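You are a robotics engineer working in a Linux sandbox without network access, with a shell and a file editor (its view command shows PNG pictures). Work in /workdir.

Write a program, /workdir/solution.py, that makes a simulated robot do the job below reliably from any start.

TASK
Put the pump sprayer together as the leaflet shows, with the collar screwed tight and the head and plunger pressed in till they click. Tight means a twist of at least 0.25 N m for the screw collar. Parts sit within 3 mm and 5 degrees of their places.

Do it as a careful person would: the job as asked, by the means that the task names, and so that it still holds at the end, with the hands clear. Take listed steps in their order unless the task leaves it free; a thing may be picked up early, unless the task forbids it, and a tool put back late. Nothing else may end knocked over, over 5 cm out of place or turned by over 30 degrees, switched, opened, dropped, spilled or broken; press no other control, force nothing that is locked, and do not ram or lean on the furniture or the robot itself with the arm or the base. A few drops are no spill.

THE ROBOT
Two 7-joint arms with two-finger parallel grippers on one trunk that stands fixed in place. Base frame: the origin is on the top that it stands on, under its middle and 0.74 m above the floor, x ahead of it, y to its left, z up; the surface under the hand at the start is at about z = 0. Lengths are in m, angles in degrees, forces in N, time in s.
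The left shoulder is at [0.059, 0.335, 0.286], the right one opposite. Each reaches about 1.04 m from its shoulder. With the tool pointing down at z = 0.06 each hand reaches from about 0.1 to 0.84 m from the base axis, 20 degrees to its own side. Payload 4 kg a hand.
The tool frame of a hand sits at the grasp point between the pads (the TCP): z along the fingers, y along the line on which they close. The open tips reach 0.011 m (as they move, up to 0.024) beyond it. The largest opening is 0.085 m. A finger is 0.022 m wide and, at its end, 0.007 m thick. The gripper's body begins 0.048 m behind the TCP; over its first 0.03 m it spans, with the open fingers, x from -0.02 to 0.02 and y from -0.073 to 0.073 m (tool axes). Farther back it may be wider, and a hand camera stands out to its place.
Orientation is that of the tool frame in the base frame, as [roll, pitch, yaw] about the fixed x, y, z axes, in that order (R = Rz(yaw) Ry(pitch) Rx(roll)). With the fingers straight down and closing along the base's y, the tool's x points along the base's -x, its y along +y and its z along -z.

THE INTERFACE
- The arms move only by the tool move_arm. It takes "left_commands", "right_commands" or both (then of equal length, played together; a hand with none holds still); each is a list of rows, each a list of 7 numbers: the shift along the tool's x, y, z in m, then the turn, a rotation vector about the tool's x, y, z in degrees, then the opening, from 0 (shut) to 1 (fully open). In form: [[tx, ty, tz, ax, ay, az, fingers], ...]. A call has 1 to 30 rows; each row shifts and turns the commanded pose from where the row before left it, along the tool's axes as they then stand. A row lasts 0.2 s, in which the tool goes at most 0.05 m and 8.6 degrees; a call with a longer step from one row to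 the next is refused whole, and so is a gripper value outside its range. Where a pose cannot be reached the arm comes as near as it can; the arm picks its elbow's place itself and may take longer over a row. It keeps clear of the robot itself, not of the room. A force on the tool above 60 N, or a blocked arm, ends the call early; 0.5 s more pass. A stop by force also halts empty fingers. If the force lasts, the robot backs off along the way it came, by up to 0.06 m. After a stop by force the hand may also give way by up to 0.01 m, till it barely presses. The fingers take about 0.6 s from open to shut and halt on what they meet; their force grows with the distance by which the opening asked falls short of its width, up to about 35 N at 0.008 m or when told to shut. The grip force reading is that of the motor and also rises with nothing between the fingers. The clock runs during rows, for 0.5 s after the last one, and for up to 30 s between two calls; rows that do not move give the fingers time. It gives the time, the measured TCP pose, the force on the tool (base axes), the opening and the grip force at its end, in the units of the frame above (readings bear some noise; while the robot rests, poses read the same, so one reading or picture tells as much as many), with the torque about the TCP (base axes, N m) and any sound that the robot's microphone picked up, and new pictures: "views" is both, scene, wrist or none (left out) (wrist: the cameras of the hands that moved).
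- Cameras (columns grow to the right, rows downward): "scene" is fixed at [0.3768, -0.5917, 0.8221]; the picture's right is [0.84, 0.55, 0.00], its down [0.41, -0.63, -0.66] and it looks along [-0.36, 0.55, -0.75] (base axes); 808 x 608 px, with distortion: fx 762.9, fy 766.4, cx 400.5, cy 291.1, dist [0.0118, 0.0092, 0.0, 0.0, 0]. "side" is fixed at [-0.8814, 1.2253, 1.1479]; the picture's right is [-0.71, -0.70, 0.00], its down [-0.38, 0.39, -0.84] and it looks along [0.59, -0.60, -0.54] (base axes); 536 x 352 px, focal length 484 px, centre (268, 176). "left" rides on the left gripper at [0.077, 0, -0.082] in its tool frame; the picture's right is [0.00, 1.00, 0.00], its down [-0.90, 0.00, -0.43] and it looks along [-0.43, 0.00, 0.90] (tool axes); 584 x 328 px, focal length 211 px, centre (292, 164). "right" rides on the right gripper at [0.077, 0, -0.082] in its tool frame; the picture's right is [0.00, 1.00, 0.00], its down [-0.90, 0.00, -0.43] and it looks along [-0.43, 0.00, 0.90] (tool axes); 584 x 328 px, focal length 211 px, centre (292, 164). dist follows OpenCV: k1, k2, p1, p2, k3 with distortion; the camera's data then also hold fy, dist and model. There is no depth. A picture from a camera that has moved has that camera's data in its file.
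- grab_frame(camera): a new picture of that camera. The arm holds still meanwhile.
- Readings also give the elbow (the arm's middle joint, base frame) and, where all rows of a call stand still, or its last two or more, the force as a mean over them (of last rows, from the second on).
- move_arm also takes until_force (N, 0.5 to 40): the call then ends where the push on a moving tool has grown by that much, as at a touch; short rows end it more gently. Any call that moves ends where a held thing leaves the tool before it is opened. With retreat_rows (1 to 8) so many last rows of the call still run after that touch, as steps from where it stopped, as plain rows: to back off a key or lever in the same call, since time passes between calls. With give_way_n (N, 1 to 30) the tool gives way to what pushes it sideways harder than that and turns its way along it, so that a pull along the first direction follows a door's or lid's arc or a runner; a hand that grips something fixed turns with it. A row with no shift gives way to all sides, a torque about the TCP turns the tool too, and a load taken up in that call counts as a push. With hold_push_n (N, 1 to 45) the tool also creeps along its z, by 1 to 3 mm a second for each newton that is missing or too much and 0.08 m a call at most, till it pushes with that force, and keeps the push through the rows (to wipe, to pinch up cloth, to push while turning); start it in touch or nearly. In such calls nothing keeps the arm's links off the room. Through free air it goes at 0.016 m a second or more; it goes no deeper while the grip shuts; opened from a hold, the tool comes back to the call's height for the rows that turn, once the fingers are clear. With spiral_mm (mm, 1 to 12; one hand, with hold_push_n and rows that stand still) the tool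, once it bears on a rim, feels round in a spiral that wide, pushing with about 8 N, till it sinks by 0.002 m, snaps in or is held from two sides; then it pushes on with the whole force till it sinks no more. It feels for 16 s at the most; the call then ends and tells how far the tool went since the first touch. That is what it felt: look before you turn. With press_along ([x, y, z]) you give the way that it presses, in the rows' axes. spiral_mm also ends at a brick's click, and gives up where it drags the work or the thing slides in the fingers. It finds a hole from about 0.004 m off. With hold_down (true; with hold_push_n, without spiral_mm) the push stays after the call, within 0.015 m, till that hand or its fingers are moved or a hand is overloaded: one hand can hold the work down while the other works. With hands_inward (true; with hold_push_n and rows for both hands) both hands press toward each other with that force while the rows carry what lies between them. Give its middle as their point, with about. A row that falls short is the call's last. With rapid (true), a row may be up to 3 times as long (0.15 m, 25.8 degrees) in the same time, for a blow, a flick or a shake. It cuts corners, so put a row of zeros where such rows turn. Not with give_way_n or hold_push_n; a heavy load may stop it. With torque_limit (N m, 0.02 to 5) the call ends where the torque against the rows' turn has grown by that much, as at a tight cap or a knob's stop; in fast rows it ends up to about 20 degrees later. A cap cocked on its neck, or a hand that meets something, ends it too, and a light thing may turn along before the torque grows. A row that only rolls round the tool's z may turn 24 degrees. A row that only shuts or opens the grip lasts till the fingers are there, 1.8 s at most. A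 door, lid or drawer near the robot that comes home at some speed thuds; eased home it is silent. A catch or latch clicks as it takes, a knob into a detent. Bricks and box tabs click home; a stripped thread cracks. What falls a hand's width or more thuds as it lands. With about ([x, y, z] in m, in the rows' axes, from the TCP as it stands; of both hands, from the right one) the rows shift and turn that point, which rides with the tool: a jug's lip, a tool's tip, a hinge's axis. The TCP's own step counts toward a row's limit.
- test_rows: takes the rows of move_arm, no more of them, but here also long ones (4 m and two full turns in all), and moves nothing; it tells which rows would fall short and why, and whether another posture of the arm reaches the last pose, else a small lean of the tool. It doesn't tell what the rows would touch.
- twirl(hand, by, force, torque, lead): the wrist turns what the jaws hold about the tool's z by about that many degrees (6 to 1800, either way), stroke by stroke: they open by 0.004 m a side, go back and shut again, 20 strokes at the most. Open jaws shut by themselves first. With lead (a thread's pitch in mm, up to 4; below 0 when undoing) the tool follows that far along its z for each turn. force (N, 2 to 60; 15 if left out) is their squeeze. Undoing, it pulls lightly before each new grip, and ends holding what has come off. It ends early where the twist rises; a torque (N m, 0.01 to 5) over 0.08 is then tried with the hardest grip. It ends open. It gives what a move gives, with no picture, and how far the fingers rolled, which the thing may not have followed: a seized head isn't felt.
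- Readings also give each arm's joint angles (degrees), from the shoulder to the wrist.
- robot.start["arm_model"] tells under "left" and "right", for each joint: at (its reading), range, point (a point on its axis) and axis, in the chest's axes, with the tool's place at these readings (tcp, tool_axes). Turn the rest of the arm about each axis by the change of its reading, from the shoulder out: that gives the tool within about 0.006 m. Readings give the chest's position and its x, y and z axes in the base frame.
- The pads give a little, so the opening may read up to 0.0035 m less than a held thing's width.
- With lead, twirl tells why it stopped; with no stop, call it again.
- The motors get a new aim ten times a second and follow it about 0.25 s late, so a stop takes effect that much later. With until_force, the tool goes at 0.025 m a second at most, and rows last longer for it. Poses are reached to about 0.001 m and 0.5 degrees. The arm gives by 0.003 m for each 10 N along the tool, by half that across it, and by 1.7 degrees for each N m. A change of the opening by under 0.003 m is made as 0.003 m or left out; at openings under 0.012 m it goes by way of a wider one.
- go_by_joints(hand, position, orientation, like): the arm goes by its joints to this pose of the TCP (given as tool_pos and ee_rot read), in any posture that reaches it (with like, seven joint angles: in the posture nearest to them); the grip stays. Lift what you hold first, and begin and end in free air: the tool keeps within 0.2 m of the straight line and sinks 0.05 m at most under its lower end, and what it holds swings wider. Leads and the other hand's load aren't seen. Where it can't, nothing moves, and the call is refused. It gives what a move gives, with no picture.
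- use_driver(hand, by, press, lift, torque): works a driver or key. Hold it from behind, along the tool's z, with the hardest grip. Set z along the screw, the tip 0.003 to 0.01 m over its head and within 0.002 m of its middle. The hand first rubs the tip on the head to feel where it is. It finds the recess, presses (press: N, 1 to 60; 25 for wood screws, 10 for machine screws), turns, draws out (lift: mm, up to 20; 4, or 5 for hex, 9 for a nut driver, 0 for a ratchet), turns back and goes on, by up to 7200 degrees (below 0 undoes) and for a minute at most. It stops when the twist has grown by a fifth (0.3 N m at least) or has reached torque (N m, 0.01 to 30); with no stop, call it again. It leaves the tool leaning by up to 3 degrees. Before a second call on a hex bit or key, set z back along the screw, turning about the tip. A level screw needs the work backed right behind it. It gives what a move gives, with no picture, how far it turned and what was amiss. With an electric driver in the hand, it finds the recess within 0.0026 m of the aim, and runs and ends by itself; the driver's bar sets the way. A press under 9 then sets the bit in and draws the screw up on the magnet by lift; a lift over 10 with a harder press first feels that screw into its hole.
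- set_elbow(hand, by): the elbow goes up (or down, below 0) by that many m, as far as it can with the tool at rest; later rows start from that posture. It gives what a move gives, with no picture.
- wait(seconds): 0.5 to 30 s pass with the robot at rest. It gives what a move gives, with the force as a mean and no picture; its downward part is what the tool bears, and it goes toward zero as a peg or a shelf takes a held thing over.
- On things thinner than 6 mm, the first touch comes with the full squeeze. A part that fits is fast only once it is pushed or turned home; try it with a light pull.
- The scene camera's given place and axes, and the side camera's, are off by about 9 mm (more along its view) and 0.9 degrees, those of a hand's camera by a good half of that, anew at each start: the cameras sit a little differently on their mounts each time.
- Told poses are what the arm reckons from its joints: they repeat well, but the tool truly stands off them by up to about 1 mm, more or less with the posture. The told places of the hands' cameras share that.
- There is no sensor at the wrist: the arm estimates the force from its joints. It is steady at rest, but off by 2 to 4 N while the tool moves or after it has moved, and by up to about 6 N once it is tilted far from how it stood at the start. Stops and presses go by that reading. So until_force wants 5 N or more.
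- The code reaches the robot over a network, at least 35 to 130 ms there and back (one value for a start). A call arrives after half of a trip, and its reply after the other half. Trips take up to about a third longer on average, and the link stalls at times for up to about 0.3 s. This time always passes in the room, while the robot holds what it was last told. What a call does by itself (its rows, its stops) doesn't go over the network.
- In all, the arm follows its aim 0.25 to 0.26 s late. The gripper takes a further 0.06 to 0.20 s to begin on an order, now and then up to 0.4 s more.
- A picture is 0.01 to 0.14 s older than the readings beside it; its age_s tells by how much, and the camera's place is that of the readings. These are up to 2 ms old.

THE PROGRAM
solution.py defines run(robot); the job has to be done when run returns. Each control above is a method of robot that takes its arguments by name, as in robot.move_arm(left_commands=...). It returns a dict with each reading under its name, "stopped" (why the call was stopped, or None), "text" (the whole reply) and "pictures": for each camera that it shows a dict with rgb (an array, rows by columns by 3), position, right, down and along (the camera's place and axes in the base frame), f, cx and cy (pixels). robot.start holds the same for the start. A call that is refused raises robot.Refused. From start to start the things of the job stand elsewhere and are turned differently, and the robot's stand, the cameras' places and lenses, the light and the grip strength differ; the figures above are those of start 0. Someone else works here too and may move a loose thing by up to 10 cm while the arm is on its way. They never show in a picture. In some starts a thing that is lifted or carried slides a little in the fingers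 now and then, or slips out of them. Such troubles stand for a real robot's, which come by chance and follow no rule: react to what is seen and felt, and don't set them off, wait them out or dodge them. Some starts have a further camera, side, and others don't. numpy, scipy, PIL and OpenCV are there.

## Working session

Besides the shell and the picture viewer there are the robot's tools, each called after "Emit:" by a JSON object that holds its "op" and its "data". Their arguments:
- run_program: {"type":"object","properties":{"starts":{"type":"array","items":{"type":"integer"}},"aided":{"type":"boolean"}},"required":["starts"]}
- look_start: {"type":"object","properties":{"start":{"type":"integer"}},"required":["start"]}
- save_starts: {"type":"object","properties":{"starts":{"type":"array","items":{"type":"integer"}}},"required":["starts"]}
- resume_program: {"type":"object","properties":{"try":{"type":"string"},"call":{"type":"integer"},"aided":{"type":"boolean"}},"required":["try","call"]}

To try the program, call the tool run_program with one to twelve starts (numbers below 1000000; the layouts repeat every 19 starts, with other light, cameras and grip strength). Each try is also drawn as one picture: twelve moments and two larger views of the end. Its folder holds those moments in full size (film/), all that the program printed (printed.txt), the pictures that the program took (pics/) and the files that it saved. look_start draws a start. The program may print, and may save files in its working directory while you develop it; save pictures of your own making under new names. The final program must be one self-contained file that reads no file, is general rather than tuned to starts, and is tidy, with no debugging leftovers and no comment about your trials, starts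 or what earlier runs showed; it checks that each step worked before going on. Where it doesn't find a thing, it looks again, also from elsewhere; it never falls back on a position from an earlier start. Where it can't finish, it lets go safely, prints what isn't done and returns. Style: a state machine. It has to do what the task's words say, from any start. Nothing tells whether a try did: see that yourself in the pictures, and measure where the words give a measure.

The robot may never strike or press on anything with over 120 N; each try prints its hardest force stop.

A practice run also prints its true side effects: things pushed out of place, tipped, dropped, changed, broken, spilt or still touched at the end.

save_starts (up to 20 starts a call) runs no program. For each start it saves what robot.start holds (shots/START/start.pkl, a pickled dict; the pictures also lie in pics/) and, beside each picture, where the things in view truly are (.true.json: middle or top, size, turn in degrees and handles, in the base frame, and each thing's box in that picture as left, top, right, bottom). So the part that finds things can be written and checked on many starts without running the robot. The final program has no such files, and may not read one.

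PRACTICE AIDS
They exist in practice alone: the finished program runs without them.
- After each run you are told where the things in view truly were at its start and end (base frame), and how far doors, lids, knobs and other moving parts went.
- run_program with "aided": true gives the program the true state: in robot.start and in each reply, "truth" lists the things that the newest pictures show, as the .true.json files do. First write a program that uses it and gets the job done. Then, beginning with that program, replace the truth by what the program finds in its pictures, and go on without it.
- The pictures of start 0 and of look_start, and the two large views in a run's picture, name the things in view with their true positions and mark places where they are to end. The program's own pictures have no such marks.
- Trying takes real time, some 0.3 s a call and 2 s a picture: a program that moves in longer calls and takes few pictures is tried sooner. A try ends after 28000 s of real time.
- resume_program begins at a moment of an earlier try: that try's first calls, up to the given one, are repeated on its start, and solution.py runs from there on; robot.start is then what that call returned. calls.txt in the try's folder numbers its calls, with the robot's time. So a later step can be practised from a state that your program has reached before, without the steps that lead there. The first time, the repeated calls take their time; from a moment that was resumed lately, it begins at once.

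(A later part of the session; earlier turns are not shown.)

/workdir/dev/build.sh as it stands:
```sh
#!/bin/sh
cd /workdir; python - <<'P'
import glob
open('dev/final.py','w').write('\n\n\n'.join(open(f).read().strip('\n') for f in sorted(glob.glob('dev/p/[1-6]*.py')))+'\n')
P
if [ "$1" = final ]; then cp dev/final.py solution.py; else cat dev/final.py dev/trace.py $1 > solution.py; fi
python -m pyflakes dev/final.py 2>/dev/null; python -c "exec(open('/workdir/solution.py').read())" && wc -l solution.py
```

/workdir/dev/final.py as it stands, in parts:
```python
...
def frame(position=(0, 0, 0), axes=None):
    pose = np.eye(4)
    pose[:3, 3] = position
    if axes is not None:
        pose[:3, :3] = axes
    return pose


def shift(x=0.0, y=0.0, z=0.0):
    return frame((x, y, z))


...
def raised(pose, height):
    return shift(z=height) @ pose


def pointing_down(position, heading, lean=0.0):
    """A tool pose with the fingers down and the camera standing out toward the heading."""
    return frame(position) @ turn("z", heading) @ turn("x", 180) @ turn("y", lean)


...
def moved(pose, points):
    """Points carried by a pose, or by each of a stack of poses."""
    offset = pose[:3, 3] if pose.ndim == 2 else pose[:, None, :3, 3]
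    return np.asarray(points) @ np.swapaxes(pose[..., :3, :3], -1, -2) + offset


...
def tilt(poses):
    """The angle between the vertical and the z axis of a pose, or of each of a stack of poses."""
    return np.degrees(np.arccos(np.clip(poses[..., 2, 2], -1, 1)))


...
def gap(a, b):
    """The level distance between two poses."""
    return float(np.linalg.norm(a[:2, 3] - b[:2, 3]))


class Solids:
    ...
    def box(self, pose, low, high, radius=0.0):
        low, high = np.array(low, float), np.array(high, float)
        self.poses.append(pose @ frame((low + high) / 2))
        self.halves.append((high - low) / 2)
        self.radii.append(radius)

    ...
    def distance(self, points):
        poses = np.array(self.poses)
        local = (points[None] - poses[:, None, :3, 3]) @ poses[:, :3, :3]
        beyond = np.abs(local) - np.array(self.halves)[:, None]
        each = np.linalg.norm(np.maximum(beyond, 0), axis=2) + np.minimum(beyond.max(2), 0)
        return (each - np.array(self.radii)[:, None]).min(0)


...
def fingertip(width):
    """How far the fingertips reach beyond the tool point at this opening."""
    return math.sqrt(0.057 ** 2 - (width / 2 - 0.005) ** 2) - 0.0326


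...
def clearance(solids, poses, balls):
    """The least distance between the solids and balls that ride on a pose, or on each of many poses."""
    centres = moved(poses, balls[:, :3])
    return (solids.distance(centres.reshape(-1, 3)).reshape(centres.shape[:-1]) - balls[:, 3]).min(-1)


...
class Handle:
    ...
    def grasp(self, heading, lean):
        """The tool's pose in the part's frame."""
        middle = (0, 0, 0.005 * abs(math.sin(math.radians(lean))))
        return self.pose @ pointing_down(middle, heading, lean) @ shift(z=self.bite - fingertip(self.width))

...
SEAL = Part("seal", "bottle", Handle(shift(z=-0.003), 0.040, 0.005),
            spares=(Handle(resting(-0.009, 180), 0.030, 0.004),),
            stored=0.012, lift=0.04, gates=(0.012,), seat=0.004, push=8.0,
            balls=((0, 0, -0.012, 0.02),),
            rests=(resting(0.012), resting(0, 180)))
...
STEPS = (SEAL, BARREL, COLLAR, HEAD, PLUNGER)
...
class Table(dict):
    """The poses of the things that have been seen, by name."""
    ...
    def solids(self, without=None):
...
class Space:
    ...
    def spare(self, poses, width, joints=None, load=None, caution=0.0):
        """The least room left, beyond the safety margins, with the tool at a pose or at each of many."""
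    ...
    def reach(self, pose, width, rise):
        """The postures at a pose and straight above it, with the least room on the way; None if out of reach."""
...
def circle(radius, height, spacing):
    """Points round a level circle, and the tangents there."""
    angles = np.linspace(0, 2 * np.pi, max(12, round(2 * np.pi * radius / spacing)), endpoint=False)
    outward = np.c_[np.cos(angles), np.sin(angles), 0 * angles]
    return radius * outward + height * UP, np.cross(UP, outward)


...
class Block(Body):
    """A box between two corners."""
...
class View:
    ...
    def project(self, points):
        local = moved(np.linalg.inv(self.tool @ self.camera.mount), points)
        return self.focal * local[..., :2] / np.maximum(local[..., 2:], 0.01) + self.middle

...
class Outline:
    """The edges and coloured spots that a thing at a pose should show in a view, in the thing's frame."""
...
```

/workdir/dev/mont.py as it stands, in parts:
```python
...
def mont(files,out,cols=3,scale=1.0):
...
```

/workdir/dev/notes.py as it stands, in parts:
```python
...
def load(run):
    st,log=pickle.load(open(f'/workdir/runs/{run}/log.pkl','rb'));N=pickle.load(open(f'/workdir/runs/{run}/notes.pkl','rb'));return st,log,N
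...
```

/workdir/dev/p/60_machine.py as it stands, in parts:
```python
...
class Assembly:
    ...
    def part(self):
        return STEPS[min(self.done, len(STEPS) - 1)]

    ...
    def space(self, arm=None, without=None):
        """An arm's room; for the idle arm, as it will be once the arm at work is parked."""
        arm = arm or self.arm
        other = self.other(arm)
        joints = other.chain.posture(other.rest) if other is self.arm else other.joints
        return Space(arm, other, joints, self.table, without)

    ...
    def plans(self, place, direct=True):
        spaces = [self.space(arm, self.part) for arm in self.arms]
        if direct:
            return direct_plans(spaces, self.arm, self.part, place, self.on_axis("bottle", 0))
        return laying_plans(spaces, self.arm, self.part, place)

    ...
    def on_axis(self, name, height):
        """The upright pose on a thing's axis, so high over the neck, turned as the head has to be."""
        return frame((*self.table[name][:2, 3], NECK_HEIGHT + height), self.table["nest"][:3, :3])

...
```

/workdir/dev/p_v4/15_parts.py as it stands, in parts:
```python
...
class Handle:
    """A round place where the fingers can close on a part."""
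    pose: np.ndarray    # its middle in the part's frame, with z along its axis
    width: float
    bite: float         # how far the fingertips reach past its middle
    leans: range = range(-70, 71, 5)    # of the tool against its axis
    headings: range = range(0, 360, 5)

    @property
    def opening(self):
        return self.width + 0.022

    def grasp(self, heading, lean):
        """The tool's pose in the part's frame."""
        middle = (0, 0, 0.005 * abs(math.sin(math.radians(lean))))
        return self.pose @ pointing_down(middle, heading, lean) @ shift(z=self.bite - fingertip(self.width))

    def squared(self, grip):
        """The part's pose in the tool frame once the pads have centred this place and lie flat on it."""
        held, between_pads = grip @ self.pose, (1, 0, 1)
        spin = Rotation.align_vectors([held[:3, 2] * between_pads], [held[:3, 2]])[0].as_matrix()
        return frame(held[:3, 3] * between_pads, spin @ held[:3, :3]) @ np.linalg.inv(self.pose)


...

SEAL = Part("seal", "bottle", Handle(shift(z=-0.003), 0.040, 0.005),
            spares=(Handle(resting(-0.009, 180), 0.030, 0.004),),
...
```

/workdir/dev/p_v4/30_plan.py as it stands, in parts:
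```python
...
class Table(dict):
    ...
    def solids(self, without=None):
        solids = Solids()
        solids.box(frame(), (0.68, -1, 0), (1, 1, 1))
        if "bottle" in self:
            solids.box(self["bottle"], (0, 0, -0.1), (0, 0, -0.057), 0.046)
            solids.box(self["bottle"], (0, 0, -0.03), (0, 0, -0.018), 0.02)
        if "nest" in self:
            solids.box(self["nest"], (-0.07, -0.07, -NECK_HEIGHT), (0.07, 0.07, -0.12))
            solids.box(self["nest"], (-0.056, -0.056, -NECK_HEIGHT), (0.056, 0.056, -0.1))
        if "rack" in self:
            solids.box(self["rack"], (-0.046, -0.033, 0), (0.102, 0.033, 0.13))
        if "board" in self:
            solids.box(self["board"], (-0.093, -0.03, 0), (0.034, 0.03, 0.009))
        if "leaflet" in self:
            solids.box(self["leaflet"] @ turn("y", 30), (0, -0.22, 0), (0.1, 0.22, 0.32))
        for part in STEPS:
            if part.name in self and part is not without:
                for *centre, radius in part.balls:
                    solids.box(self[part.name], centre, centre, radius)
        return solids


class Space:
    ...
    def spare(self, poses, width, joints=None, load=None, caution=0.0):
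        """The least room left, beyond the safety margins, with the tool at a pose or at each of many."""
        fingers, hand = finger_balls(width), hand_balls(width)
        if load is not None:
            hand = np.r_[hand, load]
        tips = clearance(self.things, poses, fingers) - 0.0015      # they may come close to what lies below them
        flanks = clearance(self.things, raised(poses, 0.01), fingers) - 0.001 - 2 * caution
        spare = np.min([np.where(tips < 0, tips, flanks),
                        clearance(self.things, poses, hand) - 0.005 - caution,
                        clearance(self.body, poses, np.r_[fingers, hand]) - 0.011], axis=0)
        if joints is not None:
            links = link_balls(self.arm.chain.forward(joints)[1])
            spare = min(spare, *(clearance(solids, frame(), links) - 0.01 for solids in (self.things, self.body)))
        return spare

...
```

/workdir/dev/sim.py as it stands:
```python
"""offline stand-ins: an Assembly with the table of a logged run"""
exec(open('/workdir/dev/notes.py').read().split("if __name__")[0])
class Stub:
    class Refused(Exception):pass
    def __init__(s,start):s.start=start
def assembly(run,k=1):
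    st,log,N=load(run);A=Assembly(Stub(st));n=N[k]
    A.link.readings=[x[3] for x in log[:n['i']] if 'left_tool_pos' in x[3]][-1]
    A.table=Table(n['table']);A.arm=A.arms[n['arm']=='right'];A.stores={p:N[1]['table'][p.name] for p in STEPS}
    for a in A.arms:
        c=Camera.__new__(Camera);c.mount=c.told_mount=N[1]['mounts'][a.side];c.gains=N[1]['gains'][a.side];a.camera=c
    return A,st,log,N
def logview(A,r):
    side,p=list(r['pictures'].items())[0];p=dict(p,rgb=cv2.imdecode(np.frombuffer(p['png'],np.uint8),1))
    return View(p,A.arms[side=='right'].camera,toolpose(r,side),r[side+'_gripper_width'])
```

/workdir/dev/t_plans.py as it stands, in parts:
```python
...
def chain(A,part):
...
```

View /workdir/runs/053_start610/film.png

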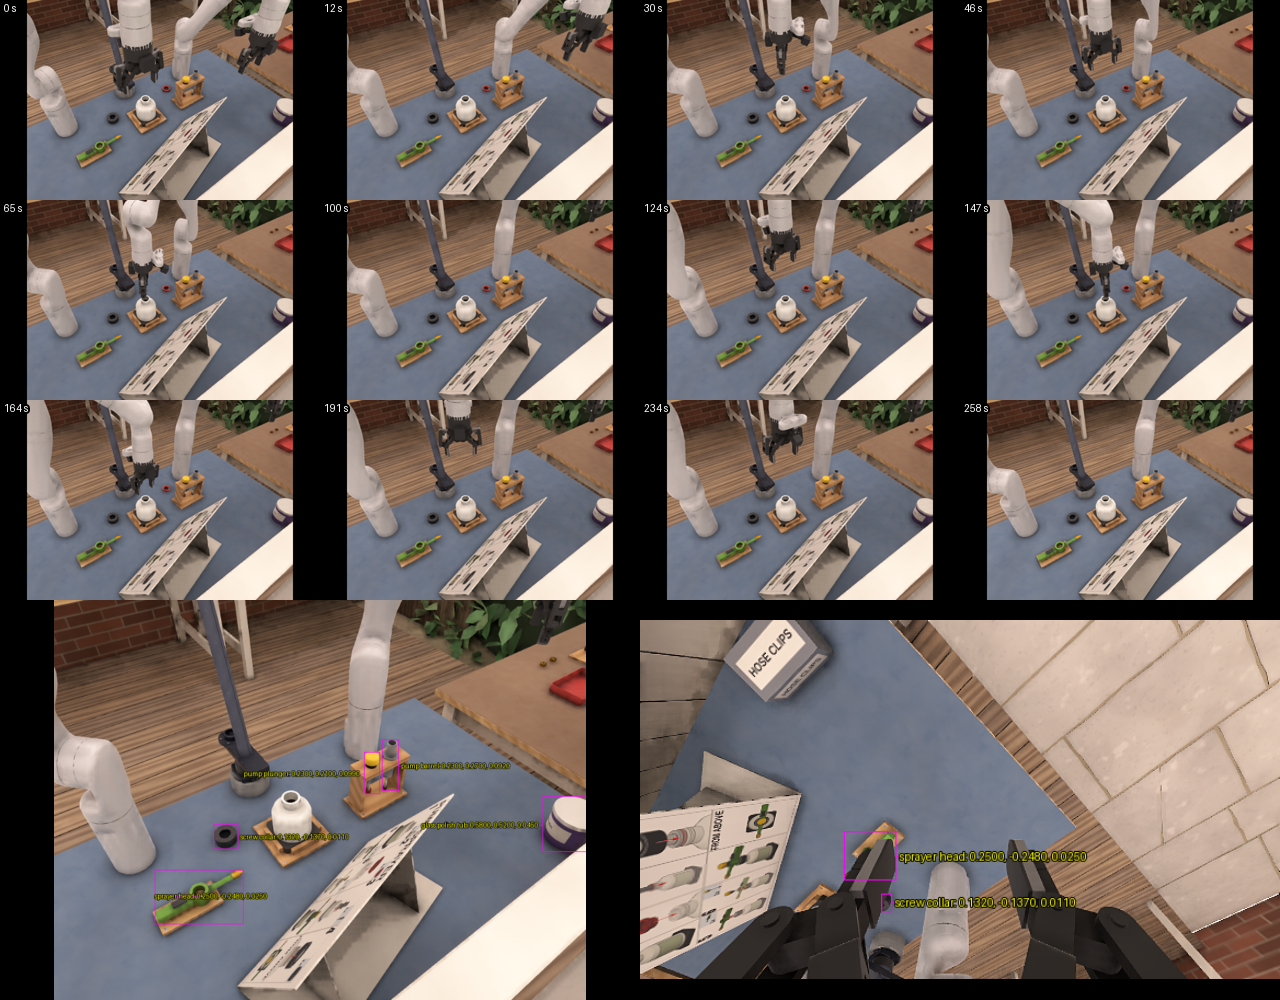

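```bash
cd /workdir; python dev/notes.py 053_start610 | cut -c1-150; cat dev/t_plans.py; cat dev/t_lean.py | head -30
```

```text
22 66s cpu26 l seal survey est [0.113 0.19  0.006] t0 0.64 0.58 0.95 1.0 0.92 0.69 0.78 0.84 0.52 
40 156s cpu7 r seal calibrate_other_hand est [0.113 0.19  0.006] t0 
44 168s cpu2 r seal approach est [0.113 0.19  0.006] t0 it is not where it was last seen
46 171s cpu0 r seal recover est [0.113 0.19  0.006] t0 
52 192s cpu1 r seal search est [0.154 0.268 0.006] t0 0.04 0.7 
52 192s cpu3 r seal approach est [0.154 0.268 0.006] t0 there is no way to take it
54 198s cpu0 r seal recover est [0.154 0.268 0.006] t0 
60 218s cpu1 r seal search est [0.154 0.268 0.006] t0 0.04 0.69 
60 218s cpu3 r seal approach est [0.154 0.268 0.006] t0 there is no way to take it
62 224s cpu0 r seal recover est [0.154 0.268 0.006] t0 
68 245s cpu1 r seal search est [0.154 0.268 0.006] t0 0.04 0.69 
68 245s cpu3 r seal approach est [0.154 0.268 0.006] t0 there is no way to take it
70 251s cpu0 r seal give_up est [0.154 0.268 0.006] t0 
72 258s cpu0 r seal finish est [0.154 0.268 0.006] t0 
exec(open('/workdir/dev/sim.py').read())
def chain(A,part):
    o=[];A.done=STEPS.index(part)
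    for _ in range(4):
        place=A.table[part.name];t=time.process_time()
        r=next(itertools.chain(A.plans(place),A.plans(place,False)),None)
        if r is None:o.append('none');break
        arm,h,g=r;d=h is part.handle;o.append(f'{place[:3,3].round(2)} t{tilt(place):.0f} {arm.side[0]} {h.pose[:3,3]} tilt{180-tilt(place@g):.0f} direct={d} {time.process_time()-t:.0f}s')
        if d:break
        grip=np.linalg.inv(g);goals=list(itertools.islice(layings(A.space(arm,part),part,grip,h.opening),16));A.arm=arm
        laid=next((x for x in goals if any(A.plans(x@grip))),goals[0])@grip
        # let it settle into the nearest rest
        rest=min(part.rests if part.name!='barrel' and part.name!='plunger' else part.rests[:1],key=lambda r:-(r[2,:3]@laid[2,:3]))
        R=Rotation.align_vectors([rest[2,:3]],[laid[2,:3]])[0].as_matrix();o[-1]+=' drop%.0f'%math.degrees(math.acos(min(1,rest[2,:3]@laid[2,:3])))
        A.table[part.name]=frame((*laid[:2,3],rest[2,3]),laid[:3,:3]@R.T)
    return '\n   '.join(o)
def job(a):
    run,i=a
    st,log,N=load(run);k=[k for k,n in enumerate(N) if n['i']==i][0]
    A,st,log,N=assembly(run,k);part=[p for p in STEPS if p.name==N[k]['part']][0]
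    return run+'\n   '+chain(A,part)
def job2(a):
    run,name,k,xy,h=a;A,st,log,N=assembly(run,1);part=[p for p in STEPS if p.name==name][0]
    A.table[name]=frame((*xy,0))@turn('z',h)@part.rests[k]
    return str(a)+'\n   '+chain(A,part)
if __name__=='__main__':
  with Pool(2) as P:
    for o in P.imap(job,(('024_start205',100),('024_start205',131),('024_start202',87),('024_start204',88))):print(o,flush=True)
    for o in P.imap(job2,[('024_start200',*x) for x in (('seal',1,(0.2,0.13),0),('collar',1,(0.15,-0.13),0),('head',1,(0.3,-0.13),30),('head',2,(0.3,-0.13),0),('head',3,(0.3,-0.13),0),('plunger',0,(0.3,0.1),0),('plunger',0,(0.15,0.12),70))]):print(o,flush=True)
exec(open('dev/sim.py').read())
print('          ',*['%4d'%l for l in range(-90,91,10)])
for run in('022_start200','022_start201','021_start133','021_start142'):
    A,*_=assembly(run)
    for part in (BARREL,PLUNGER,COLLAR,SEAL,HEAD):
        for arm in A.arms:
            sp=A.space(arm,part);o=[]
            if not(part in(BARREL,HEAD) or run=='022_start200'):continue
            for lean in range(-90,91,10):
                b=best_placing(sp,part,grasp_on(part,0,lean),A.on_axis('bottle',0),0)
                o.append('  - ' if b is None else '%4.1f'%b[0])
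            print(run[9:],part.name[:4],arm.side[0],*o)
```

```bash
cd /workdir; cat > dev/t_map.py <<'E'
exec(open('/workdir/dev/sim.py').read())
def job(a):
    run,name,x,ys=a;A,st,log,N=assembly(run,1);part=[p for p in STEPS if p.name==name][0];A.done=STEPS.index(part);o=''
    if name=='collar':A.table['seal']=A.on_axis('bottle',0.004);A.table['barrel']=A.on_axis('bottle',0.044)
    sp=A.space(A.arm,part);sol=A.table.solids(part);sol.box(frame(), (-0.09, -0.03, 0), (0.067, 0.03, 0.102))
    for y in ys:
        A.table[name]=place=frame((x,y,part.stored));pt=np.array([[x,y,0.015]])
        d=min(sol.distance(pt)[0],sp.body.distance(pt)[0])-part.handle.width/2
        if d<0.0:o+='  ##';continue
        r=next(itertools.chain(A.plans(place),A.plans(place,False)),None)
        o+='   .' if r is None else ' %s%2d'%(r[0].side[0].upper() if r[1] is not part.handle else r[0].side[0],180-tilt(place@r[2]))
    return '%.2f'%x+o
if __name__=='__main__':
  name=sys.argv[1];ys=np.arange(0.0,0.35,0.02)*(1 if name=='seal' else -1)
  with Pool(2) as P:
    for run in sys.argv[2].split(','):
        print(run,'\n    '+''.join('%4d'%round(y*100) for y in ys))
        for o in P.imap(job,[(run,name,x,ys) for x in np.arange(-0.04,0.33,0.02)]):print(o,flush=True)
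E
export OMP_NUM_THREADS=1; python - <<'E'
exec(open('/workdir/dev/sim.py').read())
seen=set()
for f in sorted(glob.glob('/workdir/runs/0[1-9]*/notes.pkl')):
    run=f.split('/')[3];N=pickle.load(open(f,'rb'))
    if len(N)<3 or N[0]['state']!='survey':continue
    for n in N:
        if n['state']=='search' and n['part'] in('seal','collar') and not n['err'] and n.get('taken') is None and (run[9:],n['part']) not in seen:
            a,b=N[1]['table'][n['part']],n['table'][n['part']]
            if gap(a,b)>0.01 and b[2,3]<0.05: seen.add((run[9:],n['part']));print(run[9:],n['part'],a[:2,3].round(3),b[:2,3].round(3),'%.0f'%(gap(a,b)*1e3),N[1]['table']['bottle'][:2,3].round(2))
E
time python dev/t_map.py seal 053_start610
```

```text
104 collar [ 0.038 -0.177] [ 0.072 -0.116] 69 [ 0.21 -0.1 ]
108 seal [0.115 0.158] [0.04  0.116] 86 [ 0.21 -0.  ]
111 seal [0.038 0.215] [0.038 0.116] 99 [ 0.21 -0.  ]
121 seal [0.213 0.108] [0.147 0.122] 67 [0.21 0.  ]
124 seal [0.141 0.11 ] [0.227 0.125] 88 [ 0.21 -0.  ]
126 seal [0.054 0.11 ] [0.063 0.058] 52 [0.21 0.  ]
129 seal [0.152 0.093] [0.093 0.079] 60 [ 0.21 -0.05]
135 seal [0.111 0.188] [0.038 0.233] 86 [ 0.21 -0.  ]
201 seal [0.167 0.169] [0.084 0.156] 84 [0.21 0.  ]
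203 seal [0.114 0.157] [0.133 0.211] 57 [ 0.21 -0.  ]
200 seal [0.141 0.111] [0.093 0.151] 62 [0.21 0.  ]
202 seal [0.055 0.111] [0.005 0.184] 89 [ 0.21 -0.  ]
204 collar [ 0.111 -0.144] [ 0.195 -0.116] 89 [ 0.21 -0.  ]
301 seal [0.041 0.219] [0.005 0.148] 79 [ 0.21 -0.  ]
303 collar [ 0.09 -0.16] [ 0.109 -0.222] 66 [0.21 0.  ]
402 seal [0.214 0.11 ] [0.305 0.137] 94 [ 0.21 -0.  ]
403 seal [0.161 0.143] [0.107 0.152] 56 [0.21 0.  ]
405 collar [ 0.102 -0.148] [ 0.08  -0.086] 66 [0.21 0.  ]
406 collar [ 0.012 -0.108] [ 0.042 -0.199] 95 [ 0.21 -0.  ]
409 seal [0.139 0.111] [0.205 0.112] 66 [0.21 0.  ]
502 seal [0.08  0.243] [0.126 0.212] 55 [ 0.21 -0.  ]
504 collar [ 0.109 -0.226] [ 0.126 -0.27 ] 46 [0.21 0.  ]
505 collar [ 0.129 -0.101] [ 0.187 -0.131] 65 [ 0.21 -0.  ]
610 seal [0.113 0.19 ] [0.154 0.268] 88 [0.21 0.  ]
053_start610 
       0   2   4   6   8  10  12  14  16  18  20  22  24  26  28  30  32  34
-0.04  ##  ##  ## r20 r15 r 4 r 0 r 0 r 0 r 0 r 0 r 0 r 0 r 5 r 5 r10 r 9 r 9
-0.02  ##  ##  ##  ## r15 r 0 r 0 r 0 r 0 r 0 r 0 r 0 r 4 r15 r20 r20 l35 l35
0.00  ##  ##  ##  ## r15 r 0 r 0 r 0 r 0 r 0 r 0 r 4 r15 r24 l35  ##  ##  ##
0.02  ##  ##  ##  ## r15 r 0 r 0 r 0 r 0 r 0 r 0 r 4 r19 r30  ##  ##  ##  ##
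0.04  ##  ##  ## r20 r15 r 0 r 0 r 0 r 0 r 0 r 0 r 9 r24 r30  ##  ##  ##  ##
0.06  ##  ##  ## r24 r 9 r 0 r 0 r 0 r 0 r 0 r 0 r15 r29  ##  ##  ##  ##  ##
0.08  ##  ##  ## r20 r 0 r 0 r 0 r 0 r 0 r 0 r 0 r15 r24  ##  ##  ##  ##  ##
0.10 r 9 r 9 r 4 r 4 r 0 r 0 r 0 r 0 r 0 r 0 r 0 r 9 r24 r29  ##  ##  ##  ##
0.12   .   . r 4 r 0 r 0 r 0 r 0 r 0 r 0 r 0 r 0 r 9 r20 r39   .  ##  ##  ##
0.14  ##  ##  ##  ##  ## r 0 r 0 r 0 r 0 r 9 r 9 r20 r20   .   .   .   .   .
0.16  ##  ##  ##  ##  ## r 0 r 0 r 9 r24 r24 r24 r19 r35   .   .   .   . l39
0.18  ##  ##  ##  ##  ## r 4 r 4 r30  ##  ##  ##  ##  ##  ##  ##   .   . l39
0.20  ##  ##  ##  ##  ## r 0 r 4 r29  ##  ##  ##  ##  ##  ##  ##  ##  ## l35
0.22  ##  ##  ##  ##  ##   . r15   .  ##  ##  ##  ##  ##  ##  ##  ##  ## l35
0.24  ##  ##  ##  ##  ## r 4 r15 r24  ##  ##  ##  ##  ##  ##  ##  ##  ## l30
0.26  ##  ##  ##  ##  ## r 0 r 9 r30  ##  ##  ##  ##  ##  ##  ##  ##  ## l30
0.28  ##  ##  ##  ##  ## r 0 r 5 r24  ##  ##  ##  ##  ##  ##  ##  ##  ## l24
0.30 r 9 r 4  ##  ## r 0 r 0 r 0 r 4 r15 r20 r20 l24 r24 l24 r25 l24 l24 l15
0.32 r 0 r 0 r 0 r 0 r 0 r 0 r 0 r 0 r 0 r15 r 9 r 9 r15 r15 r15 l 9 l 4 l 0
real	2m50.856s
user	4m56.428s
sys	0m32.586s
```

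```bash
cd /workdir; cat > /tmp/e.py <<'E'
exec(open('/workdir/dev/sim.py').read())
A,st,log,N=assembly('053_start610',1);part=SEAL;h=part.handle
for xy in ((0.151,0.267),(0.155,0.29),(0.14,0.28),(0.15,0.31)):
  A.table['seal']=place=frame((*xy,0.012));print(xy)
  for arm in A.arms:
    sp=A.space(arm,part);ang=list(itertools.product(h.headings,range(-85,86,5)));c=np.array([h.grasp(*a) for a in ang])
    for op in(0.062,0.05):
        s=np.min([sp.spare(raised(place,up)@c,op) for up in(0,0.03)],axis=0);o=[]
        for k in np.argsort(-s)[:400]:
            w=sp.reach(place@c[k],op,0.06)
            if w:o.append((round(w[1]*1e3,1),round(s[k]*1e3,1),ang[k]))
        print('  ',arm.side,op,'free',[(round(s[k]*1e3,1),ang[k]) for k in np.argsort(-s)[:3]],'reach',sorted(o,reverse=True)[:4])
E
python /tmp/e.py | sed 's/np.float64//g'
```

```text
(0.151, 0.267)
   left 0.062 free [((-3.7), (65, 55)), ((-4.7), (65, 60)), ((-4.8), (65, 50))] reach [((-6.0), (-6.0), (245, -45)), ((-7.2), (-7.2), (245, -50)), ((-9.5), (-9.5), (250, -50)), ((-9.9), (-9.9), (240, -45))]
   left 0.05 free [((0.3), (65, 55)), ((-1.3), (65, 50)), ((-3.0), (65, 45))] reach [((-3.0), (-3.0), (245, -45)), ((-6.2), (-6.2), (240, -45)), ((-7.2), (-7.2), (245, -50)), ((-7.5), (-7.5), (250, -50))]
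   right 0.062 free [((-3.7), (65, 55)), ((-4.7), (65, 60)), ((-4.8), (65, 50))] reach [((-4.8), (-4.8), (65, 50)), ((-6.0), (-6.0), (245, -45)), ((-6.0), (-6.0), (65, 45)), ((-7.3), (-7.3), (245, -40))]
   right 0.05 free [((0.3), (65, 55)), ((-1.3), (65, 50)), ((-3.0), (65, 45))] reach [((-3.0), (-3.0), (245, -45)), ((-3.0), (-3.0), (65, 45)), ((-3.5), (-1.3), (65, 50)), ((-5.0), (-5.0), (245, -40))]
(0.155, 0.29)
   left 0.062 free [((-11.9), (70, 65)), ((-13.3), (70, 60)), ((-14.0), (30, -5))] reach [((-16.7), (-16.7), (250, -50)), ((-17.8), (-17.8), (255, -50)), ((-18.6), (-18.6), (255, -45)), ((-19.0), (-19.0), (255, -55))]
   left 0.05 free [((-10.2), (70, 65)), ((-10.4), (70, 60)), ((-11.8), (70, 55))] reach [((-13.3), (-13.3), (250, -50)), ((-17.3), (-17.3), (255, -50)), ((-18.0), (-18.0), (245, -50)), ((-18.4), (-18.4), (255, -45))]
   right 0.062 free [((-11.9), (70, 65)), ((-13.3), (70, 60)), ((-14.0), (30, -5))] reach [((-13.3), (-13.3), (70, 60)), ((-14.0), (-14.0), (30, -5)), ((-14.3), (-14.3), (25, -5)), ((-14.9), (-14.9), (70, 55))]
   right 0.05 free [((-10.2), (70, 65)), ((-10.4), (70, 60)), ((-11.8), (70, 55))] reach [((-10.8), (-10.4), (70, 60)), ((-11.8), (-11.8), (70, 55)), ((-13.3), (-13.3), (70, 50)), ((-14.0), (-14.0), (30, -5))]
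(0.14, 0.28)
   left 0.062 free [((-9.8), (80, 65)), ((-10.2), (80, 60)), ((-10.6), (80, 55))] reach [((-11.1), (-11.1), (260, -50)), ((-11.5), (-11.5), (260, -45)), ((-11.9), (-11.9), (260, -40)), ((-13.0), (-13.0), (255, -50))]
   left 0.05 free [((-6.9), (80, 60)), ((-7.4), (80, 55)), ((-8.0), (80, 65))] reach [((-8.1), (-8.1), (260, -50)), ((-8.6), (-8.6), (255, -50)), ((-8.8), (-8.8), (260, -45)), ((-8.8), (-8.8), (255, -45))]
   right 0.062 free [((-9.8), (80, 65)), ((-10.2), (80, 60)), ((-10.6), (80, 55))] reach [((-10.2), (-10.2), (80, 60)), ((-10.6), (-10.6), (80, 55)), ((-11.1), (-11.1), (80, 50)), ((-11.5), (-11.5), (80, 45))]
   right 0.05 free [((-6.9), (80, 60)), ((-7.4), (80, 55)), ((-8.0), (80, 65))] reach [((-6.9), (-6.9), (80, 60)), ((-7.4), (-7.4), (80, 55)), ((-8.1), (-8.1), (80, 50)), ((-8.1), (-8.1), (75, 60))]
(0.15, 0.31)
   left 0.062 free [((-12.5), (240, 65)), ((-13.7), (240, 60)), ((-14.5), (245, 65))] reach [((-15.5), (-15.5), (65, -50)), ((-15.8), (-15.8), (65, -45)), ((-16.8), (-16.8), (70, -50)), ((-18.0), (-18.0), (60, -50))]
   left 0.05 free [((-10.1), (245, 65)), ((-10.4), (245, 60)), ((-10.6), (245, 55))] reach [((-11.9), (-11.9), (65, -50)), ((-14.4), (-14.4), (65, -45)), ((-14.7), (-14.7), (70, -50)), ((-16.8), (-16.8), (60, -50))]
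   right 0.062 free [((-12.5), (240, 65)), ((-13.7), (240, 60)), ((-14.5), (245, 65))] reach [((-15.0), (-15.0), (25, -10)), ((-15.2), (-14.9), (35, -5)), ((-15.9), (-15.9), (30, -10)), ((-16.1), (-16.1), (20, -10))]
   right 0.05 free [((-10.1), (245, 65)), ((-10.4), (245, 60)), ((-10.6), (245, 55))] reach [((-15.0), (-15.0), (25, -10)), ((-15.2), (-14.9), (35, -5)), ((-15.9), (-15.9), (30, -10)), ((-16.1), (-16.1), (20, -10))]
```

```bash
cd /workdir; cat > dev/t_nudge.py <<'E'
"""t_nudge.py [all|failed] : random moves of the seal and the collar in every layout; which have no plan"""
exec(open('/workdir/dev/sim.py').read())
RUNS=['051_start%d'%s for s in range(500,512)]+['052_start%d'%s for s in range(512,519)]
def setup(run,name):
    A,st,log,N=assembly(run,1);part=[p for p in STEPS if p.name==name][0];A.done=STEPS.index(part)
    if name=='collar':A.table['seal']=A.on_axis('bottle',0.004);A.table['barrel']=A.on_axis('bottle',0.044)
    return A,part
def has_plan(A,part,xy):
    A.table[part.name]=place=frame((*xy,part.stored))
    return next(A.ways(place) if hasattr(A,'ways') else itertools.chain(A.plans(place),A.plans(place,False)),None)
def job(a):
    run,name=a;A,part=setup(run,name);rng=np.random.default_rng(int(run[9:]));home=A.table[name][:2,3].copy();n=0;bad=[]
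    sp=A.space(A.arm,part);sol=A.table.solids(part);sol.box(frame(), (-0.09, -0.03, 0), (0.067, 0.03, 0.102))
    while n<40:
        t=rng.uniform(0,2*np.pi);xy=home+rng.uniform(0.05,0.1)*np.array([np.cos(t),np.sin(t)]);pt=np.array([[*xy,0.008]])
        d=min(sol.distance(pt)[0],sp.body.distance(pt)[0])-part.handle.width/2
        if d<0.008 or xy[0]<-0.03:continue
        n+=1
        if d<0.05 and has_plan(A,part,xy) is None:bad.append((run,name,xy,d))
    return bad
def again(b):
    A,part=setup(*b[:2]);r=has_plan(A,part,b[2])
    return b,r
if __name__=='__main__':
  with Pool(2) as P:
    if sys.argv[1]=='all':
        B=[b for r in P.map(job,[(r,n) for r in RUNS for n in('seal','collar')],1) for b in r];pickle.dump(B,open('/tmp/nudge.pkl','wb'));print(len(B),'of',19*80)
        for b in B:print(b[0][9:],b[1],b[2].round(3),'%.0f'%(b[3]*1e3))
    else:
        R=P.map(again,pickle.load(open('/tmp/nudge.pkl','rb')),1);print(sum(r is None for b,r in R),'left of',len(R))
        for b,r in R:
            if r is None:print(b[0][9:],b[1],b[2].round(3),'%.0f'%(b[3]*1e3))
E
export OMP_NUM_THREADS=1; time python dev/t_nudge.py all
```

```text
Still running in the background as job /tmp/bash_jobs.1000/9d59ad297ef8 (pid 12427).
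```

```bash
cat /tmp/bash_jobs.1000/9d59ad297ef8/stdout | column -c 200
```

```text
bash: column: command not found
```

```bash
cat /tmp/bash_jobs.1000/9d59ad297ef8/stdout | paste - - - 
```

```text
24 of 1520	500 seal [0.109 0.013] 11	502 seal [0.159 0.285] 19
502 seal [0.156 0.273] 21	505 seal [0.219 0.099] 9	505 seal [0.143 0.257] 33
505 seal [0.16  0.256] 16	505 seal [0.143 0.253] 33	508 seal [0.143 0.327] 8
508 seal [0.144 0.3  ] 14	508 seal [0.155 0.29 ] 22	508 seal [0.156 0.304] 21
508 seal [0.146 0.294] 17	508 seal [0.149 0.313] 16	508 seal [0.141 0.286] 17
511 seal [0.127 0.279] 16	511 seal [0.165 0.276] 15	511 seal [0.153 0.263] 26
511 seal [0.14  0.273] 30	513 seal [0.114 0.271] 12	514 seal [0.124 0.277] 14
514 seal [0.16 0.26] 16	515 seal [0.153 0.266] 24	515 seal [0.162 0.274] 15
515 seal [0.124 0.275] 20		
```

```bash
cd /workdir; cat > /tmp/f.py <<'E'
exec(open('/workdir/dev/t_nudge.py').read().split("if __name__=='__main__':\n  with")[0])
def solids(self,without=None,old=Table.solids):
    t=Table(self);r=t.pop('rack');s=old(t,without);s.box(r,(-0.046,-0.033,0),(0.102,0.033,0.009));s.box(r,(-0.04,-0.028,0),(0.098,0.028,0.131));return s
Table.solids=solids
def job(b):
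    A,part=setup(*b[:2]);h=part.handle;A.table['seal']=place=frame((*b[2],0.012));out=[]
    for op,leans in((0.062,range(-70,71,5)),(0.05,range(-70,71,5)),(0.0,range(-70,71,5))):
        best=(-99,)
        for arm in A.arms:
            sp=A.space(arm,part);ang=list(itertools.product(h.headings,leans))
            c=np.array([h.grasp(*a) if op else pointing_down((0,0,0.003+0.005*abs(math.sin(math.radians(a[1])))),*a)@shift(z=0.003-fingertip(0)) for a in ang])
            s=np.min([sp.spare(raised(place,up)@c,op) for up in(0,0.03)],axis=0)
            for k in np.argsort(-s)[:60]:
                if s[k]*1e3<best[0]:break
                w=sp.reach(place@c[k],op,0.06)
                if w:best=max(best,(round(float(w[1])*1e3,1),arm.side[0],ang[k]))
        out.append(best)
    return b[0][9:],b[2].round(3),round(b[3]*1e3),*out
with Pool(2) as P:
    for o in P.imap(job,pickle.load(open('/tmp/nudge.pkl','rb'))):print(*o)
E
export OMP_NUM_THREADS=1; python /tmp/f.py
```

```text
500 [0.109 0.013] 11 (-1.3, 'r', (210, 10)) (-1.3, 'r', (210, 10)) (3.8, 'l', (30, -5))
502 [0.159 0.285] 19 (-8.7, 'r', (65, 55)) (-6.1, 'r', (65, 50)) (-4.9, 'r', (65, 50))
502 [0.156 0.273] 21 (-5.4, 'r', (60, 50)) (-2.7, 'r', (240, -45)) (2.2, 'r', (240, -45))
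505 [0.219 0.099] 9 (1.9, 'r', (125, -10)) (1.9, 'r', (125, -10)) (8.7, 'l', (225, 0))
505 [0.143 0.257] 33 (2.9, 'r', (65, 45)) (5.1, 'r', (65, 45)) (6.4, 'l', (245, -40))
505 [0.16  0.256] 16 (-3.5, 'r', (235, -45)) (0.3, 'r', (235, -45)) (3.2, 'r', (235, -45))
505 [0.143 0.253] 33 (3.4, 'r', (65, 45)) (5.2, 'r', (245, -40)) (10.0, 'r', (240, -40))
508 [0.143 0.327] 8 (-11.4, 'l', (50, -50)) (-10.5, 'l', (50, -50)) (4.8, 'l', (55, -45))
508 [0.144 0.3  ] 14 (-13.7, 'r', (30, -10)) (-12.7, 'r', (30, -10)) (-3.0, 'r', (75, 60))
508 [0.155 0.29 ] 22 (-11.7, 'r', (25, -5)) (-10.7, 'r', (70, 60)) (-6.7, 'r', (70, 55))
508 [0.156 0.304] 21 (-11.9, 'r', (25, -5)) (-11.9, 'r', (25, -5)) (0.5, 'l', (65, -50))
508 [0.146 0.294] 17 (-10.7, 'r', (25, -10)) (-10.7, 'r', (25, -10)) (-2.9, 'r', (75, 60))
508 [0.149 0.313] 16 (-14.6, 'r', (30, -10)) (-11.0, 'l', (60, -50)) (1.3, 'l', (65, -50))
508 [0.141 0.286] 17 (-11.3, 'r', (85, 65)) (-10.0, 'r', (80, 60)) (0.8, 'r', (75, 55))
511 [0.127 0.279] 16 (-3.1, 'r', (90, 60)) (-2.2, 'r', (90, 60)) (11.6, 'r', (75, 45))
511 [0.165 0.276] 15 (-6.2, 'r', (55, 50)) (-1.6, 'r', (55, 50)) (-1.9, 'r', (55, 50))
511 [0.153 0.263] 26 (1.0, 'l', (240, -45)) (5.2, 'r', (60, 45)) (6.6, 'l', (240, -45))
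511 [0.14  0.273] 30 (0.9, 'r', (75, 55)) (3.0, 'r', (75, 55)) (7.9, 'r', (245, -45))
513 [0.114 0.271] 12 (-16.7, 'l', (240, -45)) (-12.6, 'r', (240, -45)) (-2.1, 'r', (240, -40))
514 [0.124 0.277] 14 (-3.5, 'r', (90, 60)) (-3.1, 'r', (90, 60)) (10.6, 'r', (80, 55))
514 [0.16 0.26] 16 (-2.2, 'r', (230, -45)) (1.9, 'r', (50, 45)) (4.1, 'l', (235, -45))
515 [0.153 0.266] 24 (-0.4, 'r', (240, -45)) (3.9, 'l', (240, -45)) (5.4, 'r', (240, -45))
515 [0.162 0.274] 15 (-4.5, 'r', (55, 50)) (-2.8, 'r', (235, -45)) (-1.4, 'r', (55, 45))
515 [0.124 0.275] 20 (0.0, 'r', (90, 60)) (0.0, 'r', (90, 60)) (15.6, 'r', (75, 45))
```

```bash
cd /workdir; python - <<'E'
p='dev/p/15_parts.py';s=open(p).read()
s=s.replace('''    headings: range = range(0, 360, 5)

    @property
    def opening(self):
        return self.width + 0.022
''','''    headings: range = range(0, 360, 5)
    play: float = 0.022     # between it and the open fingers

    @property
    def opening(self):
        return self.width + self.play
''')
s=s.replace('Handle(shift(z=-0.003), 0.040, 0.005),','Handle(shift(z=-0.003), 0.040, 0.005, play=0.012),')
open(p,'w').write(s)
p='dev/p/30_plan.py';s=open(p).read()
s=s.replace('''            solids.box(self["rack"], (-0.046, -0.033, 0), (0.102, 0.033, 0.13))
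''','''            solids.box(self["rack"], (-0.046, -0.033, 0), (0.102, 0.033, 0.009))
            solids.box(self["rack"], (-0.04, -0.028, 0), (0.098, 0.028, 0.131))
''')
s=s.replace("clearance(self.things, poses, hand) - 0.005 - caution","clearance(self.things, poses, hand) - 0.002 - 1.25 * caution")
open(p,'w').write(s)
E
export OMP_NUM_THREADS=1; python dev/t_nudge.py failed; cat > /tmp/h.py <<'E'
exec(open('/workdir/dev/sim.py').read())
A,st,log,N=assembly('053_start610');T=N[1]['table'];ims=[]
B=[Block('wood',(-0.046,-0.033,0),(0.102,0.033,0.009)),Block('wood',(-0.04,-0.028,0),(0.098,0.028,0.131))]
for t,n,kw,r in log[:52]:
    if r.get('pictures'):
        v=logview(A,r);c=v.project(moved(T['rack'],(0.03,0,0.06)))
        if not((c>60).all() and (c<v.size-60).all()):continue
        p=list(r['pictures'].values())[0];k=3;im=cv2.resize(cv2.imdecode(np.frombuffer(p['png'],np.uint8),1)[...,::-1],None,fx=k,fy=k,interpolation=cv2.INTER_CUBIC)
        o=Outline(v,B,T['rack'])
        for q in v.project(moved(o.pose,o.points)):cv2.circle(im,tuple(np.rint(((q+0.5)*k-0.5)*16).astype(int)),14,(255,0,255),-1,cv2.LINE_AA,4)
        x0,y0=np.clip(c-(100,80),0,v.size-(200,160)).astype(int);ims.append(im[y0*k:(y0+160)*k,x0*k:(x0+200)*k].copy())
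mont(ims[:6],'/workdir/v/a.png',3)
E
python /tmp/h.py
```

```text
14 left of 24
502 seal [0.159 0.285] 19
502 seal [0.156 0.273] 21
508 seal [0.143 0.327] 8
508 seal [0.144 0.3  ] 14
508 seal [0.155 0.29 ] 22
508 seal [0.156 0.304] 21
508 seal [0.146 0.294] 17
508 seal [0.149 0.313] 16
508 seal [0.141 0.286] 17
511 seal [0.127 0.279] 16
511 seal [0.165 0.276] 15
513 seal [0.114 0.271] 12
514 seal [0.124 0.277] 14
515 seal [0.162 0.274] 15
```

View /workdir/v/a.png

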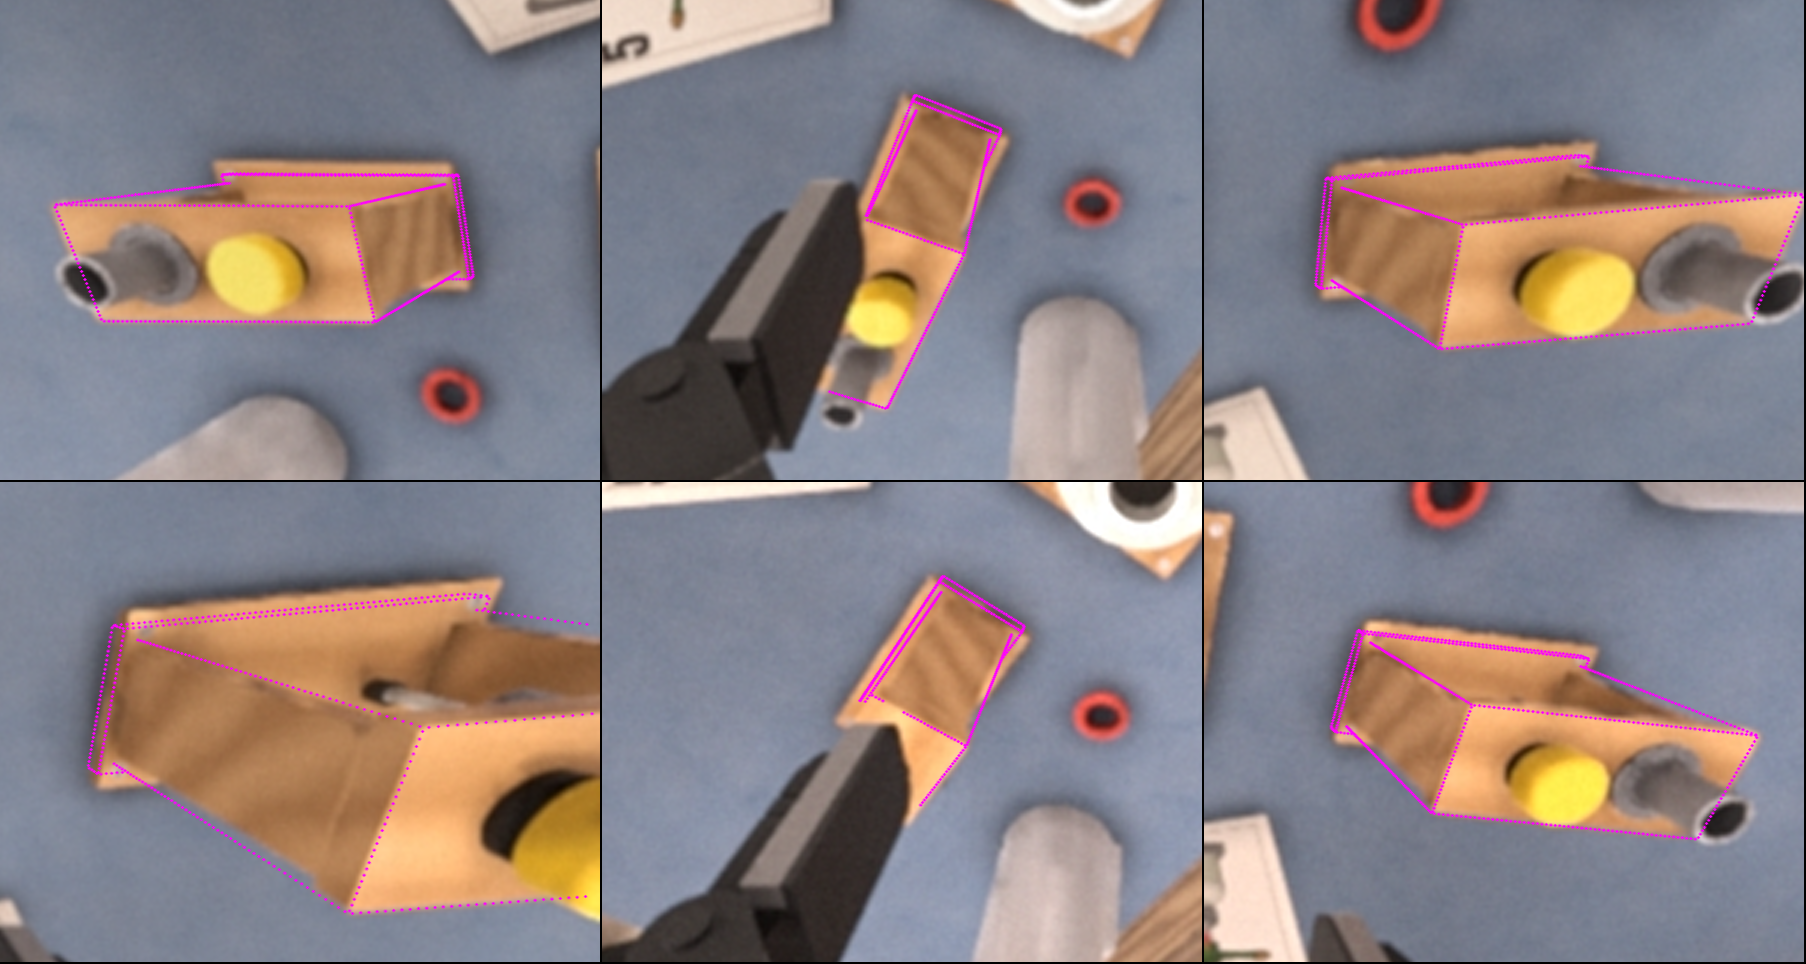

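```bash
cd /workdir; sed -i 's/solids.box(self\["rack"\], (-0.046, -0.033, 0), (0.102, 0.033, 0.009))/solids.box(self["rack"], (-0.044, -0.04, 0), (0.104, 0.04, 0.009))/' dev/p/30_plan.py; export OMP_NUM_THREADS=1; python dev/t_nudge.py failed | head -1; dev/build.sh; awk 'length>120{print FILENAME": "FNR": "length}' dev/final.py
```

```text
15 left of 24
1797 solution.py
```

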